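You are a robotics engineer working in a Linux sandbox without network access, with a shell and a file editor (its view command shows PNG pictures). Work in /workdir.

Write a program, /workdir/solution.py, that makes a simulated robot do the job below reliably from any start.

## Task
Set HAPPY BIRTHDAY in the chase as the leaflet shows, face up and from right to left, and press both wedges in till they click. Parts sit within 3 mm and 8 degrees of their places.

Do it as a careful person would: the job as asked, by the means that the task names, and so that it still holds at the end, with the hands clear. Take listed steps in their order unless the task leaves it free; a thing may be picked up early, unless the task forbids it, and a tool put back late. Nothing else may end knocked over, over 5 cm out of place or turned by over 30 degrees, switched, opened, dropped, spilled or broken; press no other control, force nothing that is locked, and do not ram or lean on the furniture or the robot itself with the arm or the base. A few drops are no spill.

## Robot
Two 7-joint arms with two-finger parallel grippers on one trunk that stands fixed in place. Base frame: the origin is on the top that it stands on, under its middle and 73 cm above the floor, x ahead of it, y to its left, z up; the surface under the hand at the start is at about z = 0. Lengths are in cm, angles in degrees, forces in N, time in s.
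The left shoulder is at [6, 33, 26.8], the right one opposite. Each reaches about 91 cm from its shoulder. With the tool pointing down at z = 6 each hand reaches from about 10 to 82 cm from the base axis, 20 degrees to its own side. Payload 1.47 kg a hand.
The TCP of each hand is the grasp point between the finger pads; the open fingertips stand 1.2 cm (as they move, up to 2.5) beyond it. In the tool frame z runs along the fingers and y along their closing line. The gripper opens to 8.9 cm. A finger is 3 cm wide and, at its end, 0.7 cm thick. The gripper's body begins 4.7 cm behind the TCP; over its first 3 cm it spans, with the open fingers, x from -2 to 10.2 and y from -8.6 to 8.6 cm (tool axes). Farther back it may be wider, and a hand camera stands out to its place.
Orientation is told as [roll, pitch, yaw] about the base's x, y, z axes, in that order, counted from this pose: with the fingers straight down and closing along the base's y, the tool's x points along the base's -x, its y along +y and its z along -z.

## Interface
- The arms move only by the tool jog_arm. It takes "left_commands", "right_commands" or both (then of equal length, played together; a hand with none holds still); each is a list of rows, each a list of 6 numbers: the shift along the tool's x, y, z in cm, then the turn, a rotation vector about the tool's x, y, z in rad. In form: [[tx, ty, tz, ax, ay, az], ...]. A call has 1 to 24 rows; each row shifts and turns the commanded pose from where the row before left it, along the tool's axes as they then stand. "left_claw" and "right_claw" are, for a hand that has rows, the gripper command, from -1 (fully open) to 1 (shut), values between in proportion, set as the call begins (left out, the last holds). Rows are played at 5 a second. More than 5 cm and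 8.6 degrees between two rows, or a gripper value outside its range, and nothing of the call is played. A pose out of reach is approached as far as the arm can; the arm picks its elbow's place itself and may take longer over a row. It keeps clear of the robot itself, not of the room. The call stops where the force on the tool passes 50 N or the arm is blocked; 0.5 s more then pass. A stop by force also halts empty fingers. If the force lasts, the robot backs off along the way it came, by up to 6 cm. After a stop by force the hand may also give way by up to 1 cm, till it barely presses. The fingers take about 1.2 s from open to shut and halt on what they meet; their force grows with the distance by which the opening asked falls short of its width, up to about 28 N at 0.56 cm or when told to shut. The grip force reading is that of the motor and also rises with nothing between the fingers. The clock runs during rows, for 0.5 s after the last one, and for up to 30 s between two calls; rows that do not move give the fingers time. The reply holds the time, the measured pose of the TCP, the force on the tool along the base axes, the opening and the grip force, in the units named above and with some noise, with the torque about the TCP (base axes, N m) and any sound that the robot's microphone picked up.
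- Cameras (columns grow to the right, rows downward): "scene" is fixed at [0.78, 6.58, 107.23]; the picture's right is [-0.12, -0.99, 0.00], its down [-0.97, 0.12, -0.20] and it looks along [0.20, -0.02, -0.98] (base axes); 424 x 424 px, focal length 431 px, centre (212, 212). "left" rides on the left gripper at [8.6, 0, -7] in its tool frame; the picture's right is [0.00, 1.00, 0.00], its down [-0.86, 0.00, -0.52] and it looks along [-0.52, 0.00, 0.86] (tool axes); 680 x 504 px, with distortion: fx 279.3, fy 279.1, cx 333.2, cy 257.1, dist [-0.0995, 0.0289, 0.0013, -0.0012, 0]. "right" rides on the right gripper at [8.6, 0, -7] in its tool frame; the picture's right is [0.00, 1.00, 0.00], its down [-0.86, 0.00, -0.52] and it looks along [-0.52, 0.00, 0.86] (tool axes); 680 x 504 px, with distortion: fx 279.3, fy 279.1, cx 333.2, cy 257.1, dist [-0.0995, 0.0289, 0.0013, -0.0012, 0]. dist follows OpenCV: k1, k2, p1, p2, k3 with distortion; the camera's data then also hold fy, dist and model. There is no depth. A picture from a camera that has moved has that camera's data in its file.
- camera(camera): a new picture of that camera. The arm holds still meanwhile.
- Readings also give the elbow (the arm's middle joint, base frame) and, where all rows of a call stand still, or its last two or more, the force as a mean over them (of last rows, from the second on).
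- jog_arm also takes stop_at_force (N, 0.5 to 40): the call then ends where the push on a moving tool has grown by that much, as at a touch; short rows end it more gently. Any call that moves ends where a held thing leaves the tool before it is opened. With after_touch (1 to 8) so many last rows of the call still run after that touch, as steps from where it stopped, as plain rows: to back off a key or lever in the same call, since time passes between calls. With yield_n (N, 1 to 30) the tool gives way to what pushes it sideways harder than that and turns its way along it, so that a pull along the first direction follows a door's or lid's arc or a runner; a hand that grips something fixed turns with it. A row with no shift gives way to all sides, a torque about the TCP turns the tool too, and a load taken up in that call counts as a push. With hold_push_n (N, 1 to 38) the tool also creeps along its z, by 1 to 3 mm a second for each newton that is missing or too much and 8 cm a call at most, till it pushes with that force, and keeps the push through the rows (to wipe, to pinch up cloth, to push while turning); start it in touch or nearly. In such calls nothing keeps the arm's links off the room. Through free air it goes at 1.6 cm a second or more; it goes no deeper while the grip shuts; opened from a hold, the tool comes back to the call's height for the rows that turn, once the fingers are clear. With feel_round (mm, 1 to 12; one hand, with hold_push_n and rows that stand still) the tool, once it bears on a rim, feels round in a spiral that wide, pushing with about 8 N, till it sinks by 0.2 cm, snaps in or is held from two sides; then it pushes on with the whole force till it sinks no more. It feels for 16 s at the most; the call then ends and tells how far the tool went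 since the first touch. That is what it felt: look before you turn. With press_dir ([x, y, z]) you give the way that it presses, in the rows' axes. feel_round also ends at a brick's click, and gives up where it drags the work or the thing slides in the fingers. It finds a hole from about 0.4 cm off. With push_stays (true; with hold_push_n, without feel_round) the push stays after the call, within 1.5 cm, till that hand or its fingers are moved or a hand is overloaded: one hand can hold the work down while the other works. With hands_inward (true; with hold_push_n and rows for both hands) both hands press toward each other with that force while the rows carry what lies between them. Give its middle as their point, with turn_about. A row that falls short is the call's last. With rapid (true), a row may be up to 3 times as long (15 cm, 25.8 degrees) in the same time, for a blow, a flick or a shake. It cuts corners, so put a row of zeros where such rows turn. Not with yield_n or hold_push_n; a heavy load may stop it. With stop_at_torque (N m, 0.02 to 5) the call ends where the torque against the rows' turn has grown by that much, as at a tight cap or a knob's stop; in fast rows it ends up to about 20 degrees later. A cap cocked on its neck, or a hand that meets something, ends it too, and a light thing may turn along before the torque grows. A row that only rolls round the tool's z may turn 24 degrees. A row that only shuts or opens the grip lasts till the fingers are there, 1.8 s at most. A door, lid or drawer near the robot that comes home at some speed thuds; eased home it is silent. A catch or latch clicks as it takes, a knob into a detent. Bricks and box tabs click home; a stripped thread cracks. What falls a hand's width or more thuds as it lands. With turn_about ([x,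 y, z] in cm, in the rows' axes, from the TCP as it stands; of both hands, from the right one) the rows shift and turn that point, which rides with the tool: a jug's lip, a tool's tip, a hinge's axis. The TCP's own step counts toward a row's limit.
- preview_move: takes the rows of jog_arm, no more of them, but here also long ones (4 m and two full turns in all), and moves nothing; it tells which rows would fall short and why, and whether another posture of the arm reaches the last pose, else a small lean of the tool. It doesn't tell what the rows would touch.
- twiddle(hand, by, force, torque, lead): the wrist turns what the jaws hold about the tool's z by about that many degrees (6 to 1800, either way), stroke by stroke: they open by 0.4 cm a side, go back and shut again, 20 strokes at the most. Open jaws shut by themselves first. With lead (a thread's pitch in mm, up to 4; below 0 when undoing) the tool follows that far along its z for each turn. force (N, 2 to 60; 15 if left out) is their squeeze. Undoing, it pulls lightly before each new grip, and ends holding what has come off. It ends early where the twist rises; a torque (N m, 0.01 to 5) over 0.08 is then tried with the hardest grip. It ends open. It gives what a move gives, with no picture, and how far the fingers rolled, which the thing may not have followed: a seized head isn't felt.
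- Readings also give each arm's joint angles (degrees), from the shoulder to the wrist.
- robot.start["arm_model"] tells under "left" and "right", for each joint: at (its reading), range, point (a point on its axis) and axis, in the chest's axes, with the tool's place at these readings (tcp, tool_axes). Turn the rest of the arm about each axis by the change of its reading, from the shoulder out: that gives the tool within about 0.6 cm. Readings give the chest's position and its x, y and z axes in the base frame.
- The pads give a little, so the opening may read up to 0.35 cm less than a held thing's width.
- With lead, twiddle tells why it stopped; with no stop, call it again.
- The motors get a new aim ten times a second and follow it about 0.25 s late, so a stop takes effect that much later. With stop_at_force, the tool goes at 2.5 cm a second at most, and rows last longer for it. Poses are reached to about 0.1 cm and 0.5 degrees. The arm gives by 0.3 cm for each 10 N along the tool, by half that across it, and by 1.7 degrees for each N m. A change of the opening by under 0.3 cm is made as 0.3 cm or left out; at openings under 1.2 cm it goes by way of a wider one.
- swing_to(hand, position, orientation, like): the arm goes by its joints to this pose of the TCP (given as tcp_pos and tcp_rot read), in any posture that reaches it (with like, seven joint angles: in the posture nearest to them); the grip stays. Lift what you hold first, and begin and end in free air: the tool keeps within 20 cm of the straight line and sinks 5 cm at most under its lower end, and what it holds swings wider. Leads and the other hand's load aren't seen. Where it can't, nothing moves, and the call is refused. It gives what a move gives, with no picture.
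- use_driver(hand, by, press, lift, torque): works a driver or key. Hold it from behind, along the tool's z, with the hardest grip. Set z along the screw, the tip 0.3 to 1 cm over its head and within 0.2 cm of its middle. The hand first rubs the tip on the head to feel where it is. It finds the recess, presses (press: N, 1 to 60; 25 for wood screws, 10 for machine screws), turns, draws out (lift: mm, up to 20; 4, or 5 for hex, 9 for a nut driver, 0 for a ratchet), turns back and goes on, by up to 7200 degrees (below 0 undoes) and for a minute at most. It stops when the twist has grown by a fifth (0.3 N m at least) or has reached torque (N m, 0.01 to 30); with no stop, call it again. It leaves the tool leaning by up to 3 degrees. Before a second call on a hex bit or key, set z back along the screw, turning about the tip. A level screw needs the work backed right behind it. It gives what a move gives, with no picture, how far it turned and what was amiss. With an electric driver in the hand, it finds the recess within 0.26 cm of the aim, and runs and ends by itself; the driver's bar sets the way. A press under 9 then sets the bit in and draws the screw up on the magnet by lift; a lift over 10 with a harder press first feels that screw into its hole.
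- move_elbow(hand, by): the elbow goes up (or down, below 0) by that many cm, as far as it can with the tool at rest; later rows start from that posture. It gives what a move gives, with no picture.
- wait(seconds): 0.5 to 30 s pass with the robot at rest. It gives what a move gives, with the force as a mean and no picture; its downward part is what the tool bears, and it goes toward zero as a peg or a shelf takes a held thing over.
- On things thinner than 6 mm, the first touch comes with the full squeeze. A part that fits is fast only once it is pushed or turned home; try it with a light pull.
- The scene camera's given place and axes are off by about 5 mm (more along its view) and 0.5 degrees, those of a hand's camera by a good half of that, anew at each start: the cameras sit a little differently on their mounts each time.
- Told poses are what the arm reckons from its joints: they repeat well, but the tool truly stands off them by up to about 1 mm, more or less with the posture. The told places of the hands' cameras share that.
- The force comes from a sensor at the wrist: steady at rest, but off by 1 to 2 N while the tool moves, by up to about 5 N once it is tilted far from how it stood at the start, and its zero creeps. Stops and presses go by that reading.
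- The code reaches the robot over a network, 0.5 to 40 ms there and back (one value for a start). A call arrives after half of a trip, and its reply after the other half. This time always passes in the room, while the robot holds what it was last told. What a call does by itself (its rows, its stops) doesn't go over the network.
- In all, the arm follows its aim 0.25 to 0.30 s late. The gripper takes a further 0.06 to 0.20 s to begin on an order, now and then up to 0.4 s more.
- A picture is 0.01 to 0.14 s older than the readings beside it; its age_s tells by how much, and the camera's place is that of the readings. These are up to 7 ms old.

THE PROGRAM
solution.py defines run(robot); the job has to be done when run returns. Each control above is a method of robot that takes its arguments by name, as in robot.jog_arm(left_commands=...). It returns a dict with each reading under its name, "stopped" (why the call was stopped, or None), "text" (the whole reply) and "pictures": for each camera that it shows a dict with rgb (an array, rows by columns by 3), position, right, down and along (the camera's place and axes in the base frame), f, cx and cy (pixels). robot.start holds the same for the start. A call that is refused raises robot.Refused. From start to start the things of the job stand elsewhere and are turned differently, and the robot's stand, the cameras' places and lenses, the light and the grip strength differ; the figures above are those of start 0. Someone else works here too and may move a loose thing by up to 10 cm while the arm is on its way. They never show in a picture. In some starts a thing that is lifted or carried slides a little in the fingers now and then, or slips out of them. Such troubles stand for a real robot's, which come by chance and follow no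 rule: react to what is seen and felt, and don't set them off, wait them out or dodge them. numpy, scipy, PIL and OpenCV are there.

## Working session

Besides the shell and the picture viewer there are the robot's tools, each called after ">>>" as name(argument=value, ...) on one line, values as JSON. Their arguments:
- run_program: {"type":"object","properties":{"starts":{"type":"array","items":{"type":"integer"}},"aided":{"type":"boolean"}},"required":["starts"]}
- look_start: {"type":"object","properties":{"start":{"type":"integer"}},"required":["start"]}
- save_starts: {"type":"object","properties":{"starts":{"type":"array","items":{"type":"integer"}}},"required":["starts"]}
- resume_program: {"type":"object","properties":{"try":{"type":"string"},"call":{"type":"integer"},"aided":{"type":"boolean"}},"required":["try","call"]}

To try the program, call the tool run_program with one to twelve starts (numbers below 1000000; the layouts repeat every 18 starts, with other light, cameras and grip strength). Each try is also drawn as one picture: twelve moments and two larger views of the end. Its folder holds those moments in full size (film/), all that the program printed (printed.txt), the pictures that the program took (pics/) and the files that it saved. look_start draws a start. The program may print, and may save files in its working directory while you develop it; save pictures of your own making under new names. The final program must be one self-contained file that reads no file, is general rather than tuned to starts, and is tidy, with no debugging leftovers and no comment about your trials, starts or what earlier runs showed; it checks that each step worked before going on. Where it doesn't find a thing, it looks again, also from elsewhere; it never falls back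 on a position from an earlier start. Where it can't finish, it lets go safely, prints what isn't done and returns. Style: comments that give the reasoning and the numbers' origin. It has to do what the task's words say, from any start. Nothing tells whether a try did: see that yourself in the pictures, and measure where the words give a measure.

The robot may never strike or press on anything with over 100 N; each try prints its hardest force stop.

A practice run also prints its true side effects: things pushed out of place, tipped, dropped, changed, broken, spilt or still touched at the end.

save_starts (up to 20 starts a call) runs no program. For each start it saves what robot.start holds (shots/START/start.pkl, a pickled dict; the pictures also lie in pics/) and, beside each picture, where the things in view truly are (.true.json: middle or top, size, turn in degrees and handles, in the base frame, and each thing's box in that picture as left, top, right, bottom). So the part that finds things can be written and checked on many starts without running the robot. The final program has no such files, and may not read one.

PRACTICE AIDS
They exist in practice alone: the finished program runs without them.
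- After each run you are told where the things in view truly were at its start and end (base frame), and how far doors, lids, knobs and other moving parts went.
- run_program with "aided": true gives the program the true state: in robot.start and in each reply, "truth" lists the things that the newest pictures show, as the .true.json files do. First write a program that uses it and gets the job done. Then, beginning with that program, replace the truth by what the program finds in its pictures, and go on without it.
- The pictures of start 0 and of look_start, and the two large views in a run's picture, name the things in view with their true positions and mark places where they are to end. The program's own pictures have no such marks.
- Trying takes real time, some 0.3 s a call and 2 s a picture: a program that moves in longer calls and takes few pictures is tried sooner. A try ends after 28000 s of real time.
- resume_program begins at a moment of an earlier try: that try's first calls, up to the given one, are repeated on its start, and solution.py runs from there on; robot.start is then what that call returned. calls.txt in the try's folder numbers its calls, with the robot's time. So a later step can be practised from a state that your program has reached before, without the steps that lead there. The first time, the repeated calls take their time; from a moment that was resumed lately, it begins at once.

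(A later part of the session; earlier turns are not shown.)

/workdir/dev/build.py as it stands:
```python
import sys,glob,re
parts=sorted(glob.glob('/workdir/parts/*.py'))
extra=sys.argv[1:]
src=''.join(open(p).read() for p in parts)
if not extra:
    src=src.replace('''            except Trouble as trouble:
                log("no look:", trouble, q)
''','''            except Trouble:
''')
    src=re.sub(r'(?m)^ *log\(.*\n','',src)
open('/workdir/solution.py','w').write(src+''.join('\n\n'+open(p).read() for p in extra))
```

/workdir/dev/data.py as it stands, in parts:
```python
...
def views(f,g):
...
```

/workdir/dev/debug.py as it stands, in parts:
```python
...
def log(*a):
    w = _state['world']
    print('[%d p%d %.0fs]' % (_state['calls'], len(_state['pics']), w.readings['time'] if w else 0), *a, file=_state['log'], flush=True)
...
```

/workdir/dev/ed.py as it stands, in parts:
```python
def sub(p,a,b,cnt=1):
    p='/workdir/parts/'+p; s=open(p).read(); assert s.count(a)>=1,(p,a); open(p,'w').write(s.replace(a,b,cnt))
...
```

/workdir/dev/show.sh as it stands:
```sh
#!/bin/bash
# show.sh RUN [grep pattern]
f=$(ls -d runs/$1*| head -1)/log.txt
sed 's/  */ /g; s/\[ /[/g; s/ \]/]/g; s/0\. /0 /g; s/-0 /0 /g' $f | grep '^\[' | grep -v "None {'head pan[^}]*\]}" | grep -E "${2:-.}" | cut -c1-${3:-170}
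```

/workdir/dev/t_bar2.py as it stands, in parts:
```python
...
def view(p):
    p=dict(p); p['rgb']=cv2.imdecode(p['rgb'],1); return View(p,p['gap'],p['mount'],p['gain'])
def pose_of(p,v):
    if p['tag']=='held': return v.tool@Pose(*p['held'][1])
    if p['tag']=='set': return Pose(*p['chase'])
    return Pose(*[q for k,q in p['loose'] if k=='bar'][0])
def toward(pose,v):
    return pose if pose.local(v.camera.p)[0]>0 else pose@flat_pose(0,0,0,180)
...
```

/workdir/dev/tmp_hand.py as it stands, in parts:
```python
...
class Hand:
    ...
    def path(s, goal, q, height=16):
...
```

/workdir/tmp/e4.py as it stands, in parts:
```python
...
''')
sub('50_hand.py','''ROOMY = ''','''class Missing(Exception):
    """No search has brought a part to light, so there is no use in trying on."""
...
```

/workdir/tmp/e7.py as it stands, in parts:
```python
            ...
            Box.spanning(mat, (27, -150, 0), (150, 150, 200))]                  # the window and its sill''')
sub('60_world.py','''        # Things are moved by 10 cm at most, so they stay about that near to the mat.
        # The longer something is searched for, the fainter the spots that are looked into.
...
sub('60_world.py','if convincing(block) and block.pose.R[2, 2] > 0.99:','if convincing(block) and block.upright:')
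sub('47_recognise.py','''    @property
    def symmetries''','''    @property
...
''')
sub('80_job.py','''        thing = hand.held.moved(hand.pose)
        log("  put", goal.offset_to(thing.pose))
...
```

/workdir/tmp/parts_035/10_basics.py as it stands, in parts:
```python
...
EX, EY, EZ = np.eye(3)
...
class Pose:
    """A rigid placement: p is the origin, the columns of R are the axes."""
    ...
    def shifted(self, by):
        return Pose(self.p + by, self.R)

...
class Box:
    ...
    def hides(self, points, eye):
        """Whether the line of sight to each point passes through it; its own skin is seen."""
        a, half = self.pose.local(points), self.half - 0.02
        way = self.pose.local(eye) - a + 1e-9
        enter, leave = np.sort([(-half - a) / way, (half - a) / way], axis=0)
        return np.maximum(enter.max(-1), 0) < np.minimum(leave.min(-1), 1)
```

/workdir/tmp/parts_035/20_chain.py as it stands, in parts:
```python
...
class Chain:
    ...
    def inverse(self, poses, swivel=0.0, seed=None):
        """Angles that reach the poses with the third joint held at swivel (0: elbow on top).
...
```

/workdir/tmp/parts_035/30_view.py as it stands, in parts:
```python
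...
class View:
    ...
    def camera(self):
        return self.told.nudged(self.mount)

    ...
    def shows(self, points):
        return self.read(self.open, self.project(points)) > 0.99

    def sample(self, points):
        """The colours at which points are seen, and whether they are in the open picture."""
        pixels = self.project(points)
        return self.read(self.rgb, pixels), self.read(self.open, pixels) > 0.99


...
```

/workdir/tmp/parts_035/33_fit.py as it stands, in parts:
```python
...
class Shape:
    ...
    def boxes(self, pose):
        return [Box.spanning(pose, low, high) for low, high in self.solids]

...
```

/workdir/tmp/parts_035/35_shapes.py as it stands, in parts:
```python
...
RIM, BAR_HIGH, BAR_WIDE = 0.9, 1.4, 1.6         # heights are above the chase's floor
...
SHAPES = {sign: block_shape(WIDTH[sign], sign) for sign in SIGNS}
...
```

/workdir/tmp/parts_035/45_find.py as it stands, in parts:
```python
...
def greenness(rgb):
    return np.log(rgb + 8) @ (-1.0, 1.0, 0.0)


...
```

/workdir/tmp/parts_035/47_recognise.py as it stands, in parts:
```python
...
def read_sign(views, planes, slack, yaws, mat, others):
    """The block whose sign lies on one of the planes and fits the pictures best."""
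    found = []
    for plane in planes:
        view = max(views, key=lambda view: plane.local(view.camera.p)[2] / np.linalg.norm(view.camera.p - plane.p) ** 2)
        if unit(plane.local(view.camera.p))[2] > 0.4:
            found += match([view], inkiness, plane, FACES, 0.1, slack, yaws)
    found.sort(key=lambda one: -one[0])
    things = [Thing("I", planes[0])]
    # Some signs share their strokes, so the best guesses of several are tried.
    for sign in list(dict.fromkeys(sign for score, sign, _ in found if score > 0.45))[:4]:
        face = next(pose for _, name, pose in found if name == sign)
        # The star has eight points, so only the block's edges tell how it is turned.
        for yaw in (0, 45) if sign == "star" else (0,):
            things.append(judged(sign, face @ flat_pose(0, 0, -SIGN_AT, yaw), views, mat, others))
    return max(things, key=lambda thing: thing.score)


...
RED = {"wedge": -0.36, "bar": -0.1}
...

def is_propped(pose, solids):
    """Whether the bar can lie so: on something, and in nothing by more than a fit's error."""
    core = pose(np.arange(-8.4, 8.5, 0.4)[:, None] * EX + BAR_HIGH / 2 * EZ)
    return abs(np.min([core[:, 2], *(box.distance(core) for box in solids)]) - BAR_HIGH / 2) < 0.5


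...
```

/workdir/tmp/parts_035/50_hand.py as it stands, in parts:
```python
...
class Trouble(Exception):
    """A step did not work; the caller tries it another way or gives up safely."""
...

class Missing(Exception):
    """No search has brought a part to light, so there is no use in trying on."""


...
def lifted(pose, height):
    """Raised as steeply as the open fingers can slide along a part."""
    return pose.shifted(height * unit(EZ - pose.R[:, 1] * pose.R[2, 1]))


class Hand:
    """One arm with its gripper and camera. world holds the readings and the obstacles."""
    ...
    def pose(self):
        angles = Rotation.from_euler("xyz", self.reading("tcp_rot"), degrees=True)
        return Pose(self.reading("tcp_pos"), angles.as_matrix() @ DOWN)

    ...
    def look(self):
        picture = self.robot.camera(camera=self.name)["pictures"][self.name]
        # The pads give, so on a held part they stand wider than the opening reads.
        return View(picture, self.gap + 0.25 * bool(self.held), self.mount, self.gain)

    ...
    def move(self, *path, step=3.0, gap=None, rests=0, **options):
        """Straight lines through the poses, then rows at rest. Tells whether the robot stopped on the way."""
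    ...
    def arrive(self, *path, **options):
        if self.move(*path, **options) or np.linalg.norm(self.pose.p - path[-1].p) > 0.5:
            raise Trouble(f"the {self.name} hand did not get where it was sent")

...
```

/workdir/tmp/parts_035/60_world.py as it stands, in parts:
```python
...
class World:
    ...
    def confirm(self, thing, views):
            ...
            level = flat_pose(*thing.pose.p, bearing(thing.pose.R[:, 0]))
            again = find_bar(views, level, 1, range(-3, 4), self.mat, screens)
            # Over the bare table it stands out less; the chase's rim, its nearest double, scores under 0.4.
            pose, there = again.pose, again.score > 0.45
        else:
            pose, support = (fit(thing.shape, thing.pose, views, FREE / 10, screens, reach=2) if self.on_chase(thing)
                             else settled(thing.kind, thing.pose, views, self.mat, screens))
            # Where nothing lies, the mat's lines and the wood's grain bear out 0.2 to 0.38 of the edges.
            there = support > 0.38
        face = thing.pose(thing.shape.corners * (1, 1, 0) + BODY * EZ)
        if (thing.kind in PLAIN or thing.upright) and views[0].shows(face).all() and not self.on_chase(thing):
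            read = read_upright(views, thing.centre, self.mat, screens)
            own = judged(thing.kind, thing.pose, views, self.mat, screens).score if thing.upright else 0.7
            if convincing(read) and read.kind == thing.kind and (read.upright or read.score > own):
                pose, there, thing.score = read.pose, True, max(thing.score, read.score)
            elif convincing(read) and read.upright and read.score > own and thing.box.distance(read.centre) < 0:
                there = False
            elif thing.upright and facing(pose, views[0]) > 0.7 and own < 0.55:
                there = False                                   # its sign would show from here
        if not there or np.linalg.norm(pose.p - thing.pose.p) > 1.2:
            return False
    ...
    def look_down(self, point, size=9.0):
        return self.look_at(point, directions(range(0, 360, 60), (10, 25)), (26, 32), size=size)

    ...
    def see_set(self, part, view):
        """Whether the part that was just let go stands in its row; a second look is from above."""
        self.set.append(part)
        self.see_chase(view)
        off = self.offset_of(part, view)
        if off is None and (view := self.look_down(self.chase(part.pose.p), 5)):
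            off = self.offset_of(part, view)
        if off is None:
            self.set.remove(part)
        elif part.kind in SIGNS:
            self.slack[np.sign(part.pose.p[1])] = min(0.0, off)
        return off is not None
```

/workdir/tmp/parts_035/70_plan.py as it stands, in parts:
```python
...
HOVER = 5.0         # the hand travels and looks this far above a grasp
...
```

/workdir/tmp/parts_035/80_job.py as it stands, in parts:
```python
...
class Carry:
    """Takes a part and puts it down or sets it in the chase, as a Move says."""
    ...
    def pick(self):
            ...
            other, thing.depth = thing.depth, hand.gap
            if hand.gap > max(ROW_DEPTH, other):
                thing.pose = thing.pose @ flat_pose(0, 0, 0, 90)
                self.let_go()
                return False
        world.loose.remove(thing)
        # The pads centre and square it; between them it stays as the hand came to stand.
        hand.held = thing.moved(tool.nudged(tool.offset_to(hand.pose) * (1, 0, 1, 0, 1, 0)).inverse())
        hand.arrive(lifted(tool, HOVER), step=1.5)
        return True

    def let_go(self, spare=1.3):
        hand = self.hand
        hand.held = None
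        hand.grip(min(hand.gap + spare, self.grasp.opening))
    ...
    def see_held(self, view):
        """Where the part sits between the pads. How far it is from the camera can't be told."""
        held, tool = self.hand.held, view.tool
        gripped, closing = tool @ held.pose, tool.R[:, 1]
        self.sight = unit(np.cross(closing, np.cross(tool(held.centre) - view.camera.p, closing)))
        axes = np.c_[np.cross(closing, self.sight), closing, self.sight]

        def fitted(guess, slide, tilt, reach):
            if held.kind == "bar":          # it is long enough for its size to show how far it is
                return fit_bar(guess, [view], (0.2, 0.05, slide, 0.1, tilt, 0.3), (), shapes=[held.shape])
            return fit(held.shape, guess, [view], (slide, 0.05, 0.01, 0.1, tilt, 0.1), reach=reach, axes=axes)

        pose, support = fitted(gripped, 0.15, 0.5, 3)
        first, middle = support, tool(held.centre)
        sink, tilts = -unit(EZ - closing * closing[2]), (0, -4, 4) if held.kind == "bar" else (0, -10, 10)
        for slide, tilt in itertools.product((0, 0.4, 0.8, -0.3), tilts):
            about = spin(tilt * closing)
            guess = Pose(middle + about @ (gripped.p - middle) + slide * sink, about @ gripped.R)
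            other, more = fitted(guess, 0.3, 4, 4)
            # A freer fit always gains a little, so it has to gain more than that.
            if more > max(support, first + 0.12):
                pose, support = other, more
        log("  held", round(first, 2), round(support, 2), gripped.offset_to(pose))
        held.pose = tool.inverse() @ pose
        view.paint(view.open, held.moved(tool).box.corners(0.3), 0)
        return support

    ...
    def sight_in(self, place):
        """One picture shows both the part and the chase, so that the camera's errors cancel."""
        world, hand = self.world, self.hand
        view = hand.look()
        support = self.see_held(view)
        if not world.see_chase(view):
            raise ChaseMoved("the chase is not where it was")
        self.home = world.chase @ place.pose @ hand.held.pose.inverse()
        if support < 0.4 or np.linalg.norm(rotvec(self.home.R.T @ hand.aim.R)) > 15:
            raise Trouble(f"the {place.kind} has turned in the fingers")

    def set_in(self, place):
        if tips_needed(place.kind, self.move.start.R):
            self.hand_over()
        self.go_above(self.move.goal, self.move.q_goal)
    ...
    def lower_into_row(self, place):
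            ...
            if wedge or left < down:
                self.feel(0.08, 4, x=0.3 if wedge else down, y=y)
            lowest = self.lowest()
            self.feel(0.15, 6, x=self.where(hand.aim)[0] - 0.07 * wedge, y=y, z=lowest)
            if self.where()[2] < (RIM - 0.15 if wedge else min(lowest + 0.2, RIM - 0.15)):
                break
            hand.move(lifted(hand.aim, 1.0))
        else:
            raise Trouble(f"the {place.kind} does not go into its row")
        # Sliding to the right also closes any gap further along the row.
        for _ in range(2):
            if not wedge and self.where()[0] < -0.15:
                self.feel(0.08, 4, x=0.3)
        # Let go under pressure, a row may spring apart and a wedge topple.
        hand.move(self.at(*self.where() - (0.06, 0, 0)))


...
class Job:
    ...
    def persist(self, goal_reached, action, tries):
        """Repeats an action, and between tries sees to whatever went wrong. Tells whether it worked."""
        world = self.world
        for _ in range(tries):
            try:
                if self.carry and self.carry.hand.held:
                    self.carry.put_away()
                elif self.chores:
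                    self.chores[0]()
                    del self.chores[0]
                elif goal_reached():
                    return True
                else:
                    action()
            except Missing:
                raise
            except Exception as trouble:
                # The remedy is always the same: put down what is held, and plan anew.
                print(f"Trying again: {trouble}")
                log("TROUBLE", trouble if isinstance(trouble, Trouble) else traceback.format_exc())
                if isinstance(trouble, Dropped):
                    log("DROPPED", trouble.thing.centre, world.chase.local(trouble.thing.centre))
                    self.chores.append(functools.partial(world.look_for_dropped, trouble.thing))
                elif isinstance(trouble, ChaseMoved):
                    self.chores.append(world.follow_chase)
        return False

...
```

View /workdir/tmp/a.png

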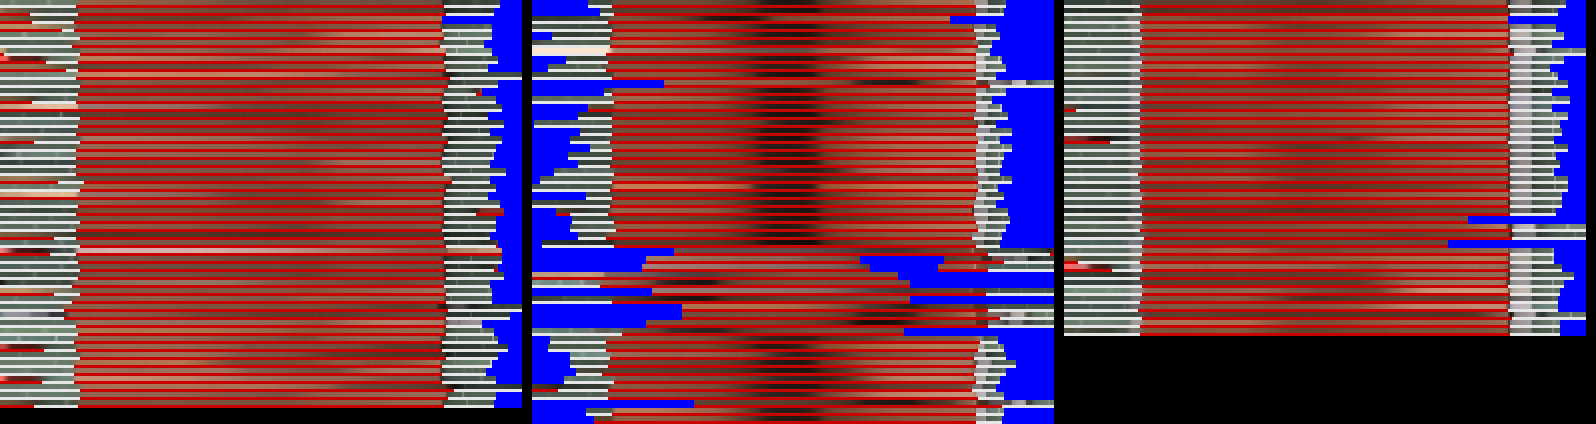

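```bash
cd /workdir; python3 - <<'E'
import sys; sys.path.insert(0,'dev')
from ed import *
sub('47_recognise.py','''def is_propped(pose, solids):''','''def bar_shift(pose, view, others=()):
    """How far the bar lies from the pose along its length. Its long edges fit anywhere along it,
    so this goes by colour: the least shift that leaves no green or grey where its top should be."""
    xs, shifts = np.arange(-90, 91) * 0.2, np.arange(-45, 46) * 0.2
    top = pose(xs[:, None] * EX + BAR_HIGH / 2 * EZ) + BAR_HIGH / 2 * EZ
    rgb, seen = view.sample(top)
    for box in others:
        seen &= ~box.hides(top, view.camera.p)
    bare = (abs(xs - shifts[:, None]) < 9.1) & seen & (greenness(rgb) > RED["bar"])
    return shifts[(bare.sum(1) + abs(shifts)).argmin()]


def is_propped(pose, solids):''')
sub('60_world.py','''            there = support > 0.38
''','''            there = support > 0.38
        # Seen from afar, an end of the bar is blurred by up to 0.6 cm.
        if thing.kind == "bar" and abs(bar_shift(pose, views[0], screens)) > 0.9:
            return False
''')
sub('60_world.py','''        found = []
        # A part that is let go''','''        # With an end out of its notch, the bar still has most of its edges where they belong.
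        if part.kind == "bar" and abs(bar_shift(home, view, screens)) > 0.5:
            return None
        found = []
        # A part that is let go''')
sub('80_job.py','''        held, tool = self.hand.held, view.tool
''','''        held, tool = self.hand.held, view.tool
        if held.kind == "bar":
            held.pose = held.pose @ Pose(bar_shift(tool @ held.pose, view) * EX)
''')
sub('80_job.py','''        hand.arrive(lifted(tool, HOVER), step=1.5)
        return True
''','''        hand.arrive(lifted(tool, HOVER), step=1.5)
        # The opening reads the same anywhere along the bar, and a longer end would sweep wider.
        if thing.kind == "bar":
            self.see_held(hand.look())
        return True
''')
sub('80_job.py','''            raise Trouble(f"the {place.kind} has turned in the fingers")
''','''            raise Trouble(f"the {place.kind} has turned in the fingers")
        # From the outermost grasp of the bar, the fingers have 1.8 cm of room to the rim.
        if np.linalg.norm(hand.held.pose.inverse().p - self.grasp.tool.p) > 1.5:
            raise Trouble(f"the {place.kind} sits too far off in the fingers")
''')
sub('50_hand.py','''class Missing(Exception):''','''class InTheWay(Trouble):
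    """Something in the chase keeps a part from its place."""


class Missing(Exception):''')
sub('80_job.py','raise Trouble(f"the {place.kind} does not go into its row")','raise InTheWay(f"the {place.kind} does not go into its row")')
sub('80_job.py','''                elif isinstance(trouble, ChaseMoved):
''','''                elif isinstance(trouble, InTheWay):
                    self.chores.append(functools.partial(world.search_chase, self.carry.thing.kind, self.carry.move.goal.p))
                elif isinstance(trouble, ChaseMoved):
''')
E
cat > dev/t_bar3.py <<'E'
import sys; sys.path.insert(0,'/workdir/dev')
from t_bar2 import *
import json
ds=(0,-1,1,-2,2,-5.6,5.6,-8,8)
for tag in('pick','held','set'):
    res=[]
    for p in B:
        if p['tag']!=tag: continue
        v=view(p); pose=toward(pose_of(p,v),v)
        others=SHAPES['chase'].boxes(pose) if tag=='set' else ()
        res.append([bar_shift(pose@Pose(-d*EX),v,others) for d in ds])
    res=np.array(res); print(tag)
    for k,d in enumerate(ds): print('  ',d,np.round(np.percentile(res[:,k],[0,10,50,90,100]),1), 'missed',(abs(res[:,k]-d)>0.9).sum())
E
python3 dev/t_bar3.py
```

```text
pick
   0 [-0.2  0.   0.   0.   0.2] missed 0
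   -1 [-1.2 -1.  -1.  -0.8  0. ] missed 2
   1 [0.  0.6 0.8 1.  1.2] missed 2
   -2 [-2.2 -2.  -2.  -1.8  0. ] missed 2
   2 [0.  1.6 1.8 2.  2.2] missed 2
   -5.6 [-5.8 -5.6 -5.6 -5.4  0. ] missed 2
   5.6 [0.  4.8 5.4 5.6 5.8] missed 4
   -8 [-8.2 -8.  -8.  -7.8  0. ] missed 2
   8 [0.  0.  7.8 8.  8. ] missed 7
held
   0 [-0.2  0.   0.   0.   0.6] missed 0
   -1 [-1.2 -1.  -0.8 -0.1  0. ] missed 6
   1 [0.  0.  1.  1.  1.6] missed 12
   -2 [-2.2 -2.  -1.8 -0.6  0. ] missed 6
   2 [0.  0.  2.  2.  2.6] missed 13
   -5.6 [-5.8 -5.6 -5.   0.   0. ] missed 19
   5.6 [0.  0.  5.4 5.6 6.2] missed 15
   -8 [-8. -8.  0.  0.  0.] missed 33
   8 [0.  0.  7.8 8.  8.6] missed 22
set
   0 [0. 0. 0. 0. 0.] missed 0
   -1 [-1.  -1.  -0.8 -0.8  0. ] missed 3
   1 [0.8 0.8 0.8 1.  1. ] missed 0
   -2 [-2.  -2.  -1.8 -1.8  0. ] missed 3
   2 [1.8 1.8 1.8 2.  2. ] missed 0
   -5.6 [-5.6 -5.6 -5.4 -5.4  0. ] missed 3
   5.6 [5.4 5.4 5.4 5.6 5.6] missed 0
   -8 [-8.  -8.  -7.8 -7.8  0. ] missed 3
   8 [7.8 7.8 7.8 8.  8. ] missed 0
```

```bash
cd /workdir; python3 - <<'E'
import sys; sys.path.insert(0,'dev')
from ed import *
sub('60_world.py','''        if part.kind == "bar" and abs(bar_shift(home, view, screens)) > 0.5:
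            return None
''','''        if part.kind == "bar":
            ends = home([(x, 0, BAR_HIGH) for x in (-8.9, 8.9)])
            if not view.shows(ends).all() or abs(bar_shift(home, view, screens)) > 0.5:
                return None
''')
sub('60_world.py','self.look_down(self.chase(part.pose.p), 5))','self.look_down(self.chase(part.pose.p), max(5, part.box.half[0] + 1)))')
E
cat > dev/slide.py <<'E'
# hook: the bar is gripped off its middle unknown to the program; in odd starts the first time goes unnoticed till it is let go
_Hmove, _pick2, _shift = Hand.move, Carry.pick, bar_shift
_sl = dict(todo=None, blind=False)
def bar_shift(pose, view, others=()):
    s = _shift(pose, view, others); log('   bar shift', round(s, 1), 'blind' * (_sl['blind'] and not len(others)))
    return 0.0 if _sl['blind'] and not len(others) else s
def _pick(self):
    w = self.world
    if _sl['todo'] is None:
        k = int(w.robot.start['pictures']['left']['rgb'].sum()) % 2
        _sl['todo'] = [(5.6 * (1 - 2 * k), True), (-5.6 * (1 - 2 * k), False), (3 * (1 - 2 * k), False), (1.2, False)]
    if self.thing.kind != 'bar' or not self.move.final or not _sl['todo']:
        _sl['blind'] = False; return _pick2(self)
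    d, _sl['blind'] = _sl['todo'][0]
    true = self.grasp; fake = copy.copy(true); fake.tool = true.tool.shifted(np.clip(d + true.tool.p[0], -7.5, 7.5) * EX - true.tool.p[0] * EX)
    self.grasp = fake; see = self.see_held; self.see_held = lambda v: None
    try: ok = _pick2(self)
    finally: self.grasp = true; del self.see_held
    if ok:
        _sl['todo'].pop(0); log('HOOK slide', fake.tool.p - true.tool.p, _sl['blind'])
        self.hand.held.pose = self.hand.held.pose @ Pose(fake.tool.p - true.tool.p)
        self.see_held(self.hand.look())
    return ok
Carry.pick = _pick
_places = places
def places(): return _places()[:2]
E
python3 dev/build.py dev/debug.py dev/slide.py; python3 -c "import solution"
```

```text
(no output)
```

>>> run_program(starts=[54,47,46,49], aided=true)

```text
start 54: the program ran to its end; ended at 764 s after 419 calls; force stops 0; side effects: none; picture: runs/038_start54/film.png
truly, at the start (base frame, cm): type chase middle [30.4, -0.1, 1.9], turned -104.0 degrees; spacing bar middle [47.9, 11.7, 1.6], turned -80.0 degrees; star block middle [37.5, -14.5, 2.1], turned 178.0 degrees; letter h block middle [41.5, 29.7, 2.1], turned -77.0 degrees; letter a block middle [15.7, 7.9, 1.2], turned -41.0 degrees; letter p block middle [38.6, 23.2, 2.1], turned 95.0 degrees; letter p block middle [46.5, -30.3, 2.1], turned -71.0 degrees; letter y block middle [10.4, 19.2, 1.2], turned -121.0 degrees; star block middle [21.7, 34.4, 2.1], turned -71.0 degrees; letter b block middle [32.9, 32.7, 2.1], turned -65.0 degrees; letter i block middle [43.4, -20.5, 2.1], turned 28.0 degrees; letter r block middle [21.8, -14.6, 2.1], turned 15.0 degrees; letter t block middle [21.8, -28.0, 2.1], turned 178.0 degrees; letter h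 block middle [46.1, -34.8, 2.1], turned 89.0 degrees; letter d block middle [39.1, -36.7, 2.1], turned -70.0 degrees; letter a block middle [32.1, -36.7, 2.1], turned -58.0 degrees
truly, at the end (base frame, cm): type chase middle [30.4, -0.1, 1.9], turned -104.0 degrees; spacing bar middle [30.4, -0.1, 2.7], turned -104.0 degrees; star block middle [30.7, -7.4, 3.2], turned 76.0 degrees; letter h block middle [41.5, 29.7, 2.1], turned -77.0 degrees; letter a block middle [15.7, 7.9, 1.2], turned -41.0 degrees; letter p block middle [38.6, 23.2, 2.1], turned 95.0 degrees; letter p block middle [46.5, -30.3, 2.1], turned -71.0 degrees; letter y block middle [10.4, 19.2, 1.2], turned -121.0 degrees; star block middle [21.7, 34.4, 2.1], turned -71.0 degrees; letter b block middle [32.9, 32.7, 2.1], turned -65.0 degrees; letter i block middle [43.4, -20.5, 2.1], turned 28.0 degrees; letter r block middle [21.8, -14.6, 2.1], turned 15.0 degrees; letter t block middle [21.8, -28.0, 2.1], turned 178.0 degrees; letter h block middle [46.1, -34.8, 2.1], turned 89.0 degrees; letter d block middle [39.1, -36.7, 2.1], turned -70.0 degrees; letter a block middle [32.1, -36.7, 2.1], turned -58.0 degrees
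Trying again: the bar sits too far off in the fingers
Trying again: the bar sits too far off in the fingers
HAPPY BIRTHDAY is set and both wedges have clicked.

start 47: the program ran to its end; ended at 704 s after 380 calls; force stops 0; side effects: none; picture: runs/038_start47/film.png
truly, at the start (base frame, cm): type chase middle [32.0, -0.6, 1.9], turned 85.0 degrees; spacing bar middle [41.0, -2.0, 1.6], turned -90.0 degrees; star block middle [39.8, -14.7, 2.1], turned -140.0 degrees; letter h block middle [38.2, 33.9, 2.1], turned 164.0 degrees; letter a block middle [10.1, 3.1, 1.2], turned -129.0 degrees; letter p block middle [46.0, 22.0, 2.1], turned -13.0 degrees; letter p block middle [46.8, -28.4, 2.1], turned 98.0 degrees; letter y block middle [26.5, 23.7, 2.1], turned 148.0 degrees; star block middle [21.8, 32.7, 2.1], turned 12.0 degrees; letter b block middle [47.2, 26.3, 2.1], turned 176.0 degrees; letter i block middle [47.5, 3.5, 2.1], turned 38.0 degrees; letter r block middle [12.6, -13.3, 1.2], turned -82.0 degrees; letter t block middle [21.6, -27.3, 2.1], turned 65.0 degrees; letter h block middle [32.3, -35.3, 2.1], turned -68.0 degrees; letter d block middle [46.2, -35.7, 2.1], turned 121.0 degrees; letter a block middle [40.1, -31.2, 2.1], turned 10.0 degrees
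truly, at the end (base frame, cm): type chase middle [32.0, -0.6, 1.9], turned 85.0 degrees; spacing bar middle [32.0, -0.5, 2.7], turned -95.0 degrees; star block middle [30.6, 6.7, 3.2], turned -96.0 degrees; letter h block middle [38.2, 33.9, 2.1], turned 164.0 degrees; letter a block middle [10.1, 3.1, 1.2], turned -129.0 degrees; letter p block middle [46.0, 22.0, 2.1], turned -13.0 degrees; letter p block middle [46.8, -28.4, 2.1], turned 98.0 degrees; letter y block middle [26.5, 23.7, 2.1], turned 148.0 degrees; star block middle [21.8, 32.7, 2.1], turned 12.0 degrees; letter b block middle [47.2, 26.3, 2.1], turned 176.0 degrees; letter i block middle [47.5, 3.5, 2.1], turned 38.0 degrees; letter r block middle [12.6, -13.3, 1.2], turned -82.0 degrees; letter t block middle [21.6, -27.3, 2.1], turned 65.0 degrees; letter h block middle [32.3, -35.3, 2.1], turned -68.0 degrees; letter d block middle [46.2, -35.7, 2.1], turned 121.0 degrees; letter a block middle [40.1, -31.2, 2.1], turned 10.0 degrees
Trying again: the bar sits too far off in the fingers
Trying again: the bar sits too far off in the fingers
HAPPY BIRTHDAY is set and both wedges have clicked.

start 46: the program ran to its end; ended at 304 s after 239 calls; force stops 0; side effects: none; picture: runs/038_start46/film.png
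truly, at the start (base frame, cm): type chase middle [29.5, -12.0, 1.9], turned -90.0 degrees; spacing bar middle [31.0, -26.8, 1.6], turned -8.0 degrees; star block middle [48.3, -27.1, 2.1], turned 35.0 degrees; letter h block middle [30.3, 22.6, 2.1], turned 7.0 degrees; letter a block middle [21.4, -0.2, 2.1], turned 126.0 degrees; letter p block middle [47.4, 21.8, 2.1], turned 134.0 degrees; letter p block middle [45.4, -47.1, 2.1], turned -5.0 degrees; letter y block middle [10.7, 5.6, 1.2], turned -15.0 degrees; star block middle [22.3, 26.9, 1.2], turned -96.0 degrees; letter b block middle [38.2, 13.2, 2.1], turned 69.0 degrees; letter i block middle [47.7, -8.7, 2.1], turned 104.0 degrees; letter r block middle [13.7, -22.8, 1.2], turned -30.0 degrees; letter t block middle [21.4, -37.5, 2.1], turned -54.0 degrees; letter h block middle [48.3, -37.2, 2.1], turned 134.0 degrees; letter d block middle [43.2, -38.6, 2.1], turned 89.0 degrees; letter a block middle [37.6, -44.5, 2.1], turned 132.0 degrees
truly, at the end (base frame, cm): type chase middle [29.5, -12.0, 1.9], turned -90.0 degrees; spacing bar middle [29.6, -16.8, 3.3], turned 91.0 degrees; star block middle [48.3, -27.1, 2.1], turned 35.0 degrees; letter h block middle [30.3, 22.6, 2.1], turned 7.0 degrees; letter a block middle [21.4, -0.2, 2.1], turned 126.0 degrees; letter p block middle [47.4, 21.8, 2.1], turned 134.0 degrees; letter p block middle [45.4, -47.1, 2.1], turned -5.0 degrees; letter y block middle [10.7, 5.6, 1.2], turned -15.0 degrees; star block middle [22.3, 26.9, 1.2], turned -96.0 degrees; letter b block middle [38.2, 13.2, 2.1], turned 69.0 degrees; letter i block middle [47.7, -8.7, 2.1], turned 104.0 degrees; letter r block middle [13.7, -22.8, 1.2], turned -30.0 degrees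; letter t block middle [21.4, -37.5, 2.1], turned -54.0 degrees; letter h block middle [48.3, -37.2, 2.1], turned 134.0 degrees; letter d block middle [43.2, -38.6, 2.1], turned 89.0 degrees; letter a block middle [37.6, -44.5, 2.1], turned 132.0 degrees
Not done: bar, star.

start 49: the program ran to its end; ended at 321 s after 185 calls; force stops 0; side effects: none; picture: runs/038_start49/film.png
truly, at the start (base frame, cm): type chase middle [29.5, -22.0, 1.9], turned -90.0 degrees; spacing bar middle [43.8, -22.5, 1.6], turned 60.0 degrees; star block middle [42.2, -40.5, 2.1], turned 13.0 degrees; letter h block middle [44.0, 12.3, 2.1], turned 51.0 degrees; letter a block middle [17.7, -21.6, 1.3], turned -114.0 degrees; letter p block middle [36.8, 11.7, 2.1], turned 0.0 degrees; letter p block middle [44.7, -47.1, 2.1], turned 172.0 degrees; letter y block middle [20.2, 16.5, 1.2], turned -115.0 degrees; star block middle [11.2, 15.3, 1.2], turned 5.0 degrees; letter b block middle [47.1, 3.3, 2.1], turned 73.0 degrees; letter i block middle [36.4, -36.3, 2.1], turned -27.0 degrees; letter t block middle [26.0, -48.5, 2.1], turned -96.0 degrees; letter h block middle [38.7, -51.0, 2.1], turned -18.0 degrees; letter d block middle [45.3, -57.6, 2.1], turned -140.0 degrees; letter a block middle [37.5, -45.2, 2.1], turned -142.0 degrees; letter y block middle [7.6, -15.3, 1.2], turned -157.0 degrees
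truly, at the end (base frame, cm): type chase middle [29.5, -22.0, 1.9], turned -90.0 degrees; spacing bar middle [29.5, -22.0, 2.7], turned -90.0 degrees; star block middle [31.6, -29.0, 3.2], turned 90.0 degrees; letter h block middle [44.0, 12.3, 2.1], turned 51.0 degrees; letter a block middle [17.7, -21.6, 1.3], turned -114.0 degrees; letter p block middle [36.8, 11.7, 2.1], turned 0.0 degrees; letter p block middle [44.7, -47.1, 2.1], turned 172.0 degrees; letter y block middle [20.2, 16.5, 1.2], turned -115.0 degrees; star block middle [11.2, 15.3, 1.2], turned 5.0 degrees; letter b block middle [47.1, 3.3, 2.1], turned 73.0 degrees; letter i block middle [36.4, -36.3, 2.1], turned -27.0 degrees; letter r block middle [13.3, -41.4, 1.2], turned 141.0 degrees; letter t block middle [26.0, -48.5, 2.1], turned -96.0 degrees; letter h block middle [38.7, -51.0, 2.1], turned -18.0 degrees; letter d block middle [45.3, -57.6, 2.1], turned -140.0 degrees; letter a block middle [37.5, -45.2, 2.1], turned -142.0 degrees
Trying again: the left hand did not get where it was sent
Trying again: the bar sits too far off in the fingers
Trying again: the bar sits too far off in the fingers
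HAPPY BIRTHDAY is set and both wedges have clicked.
```

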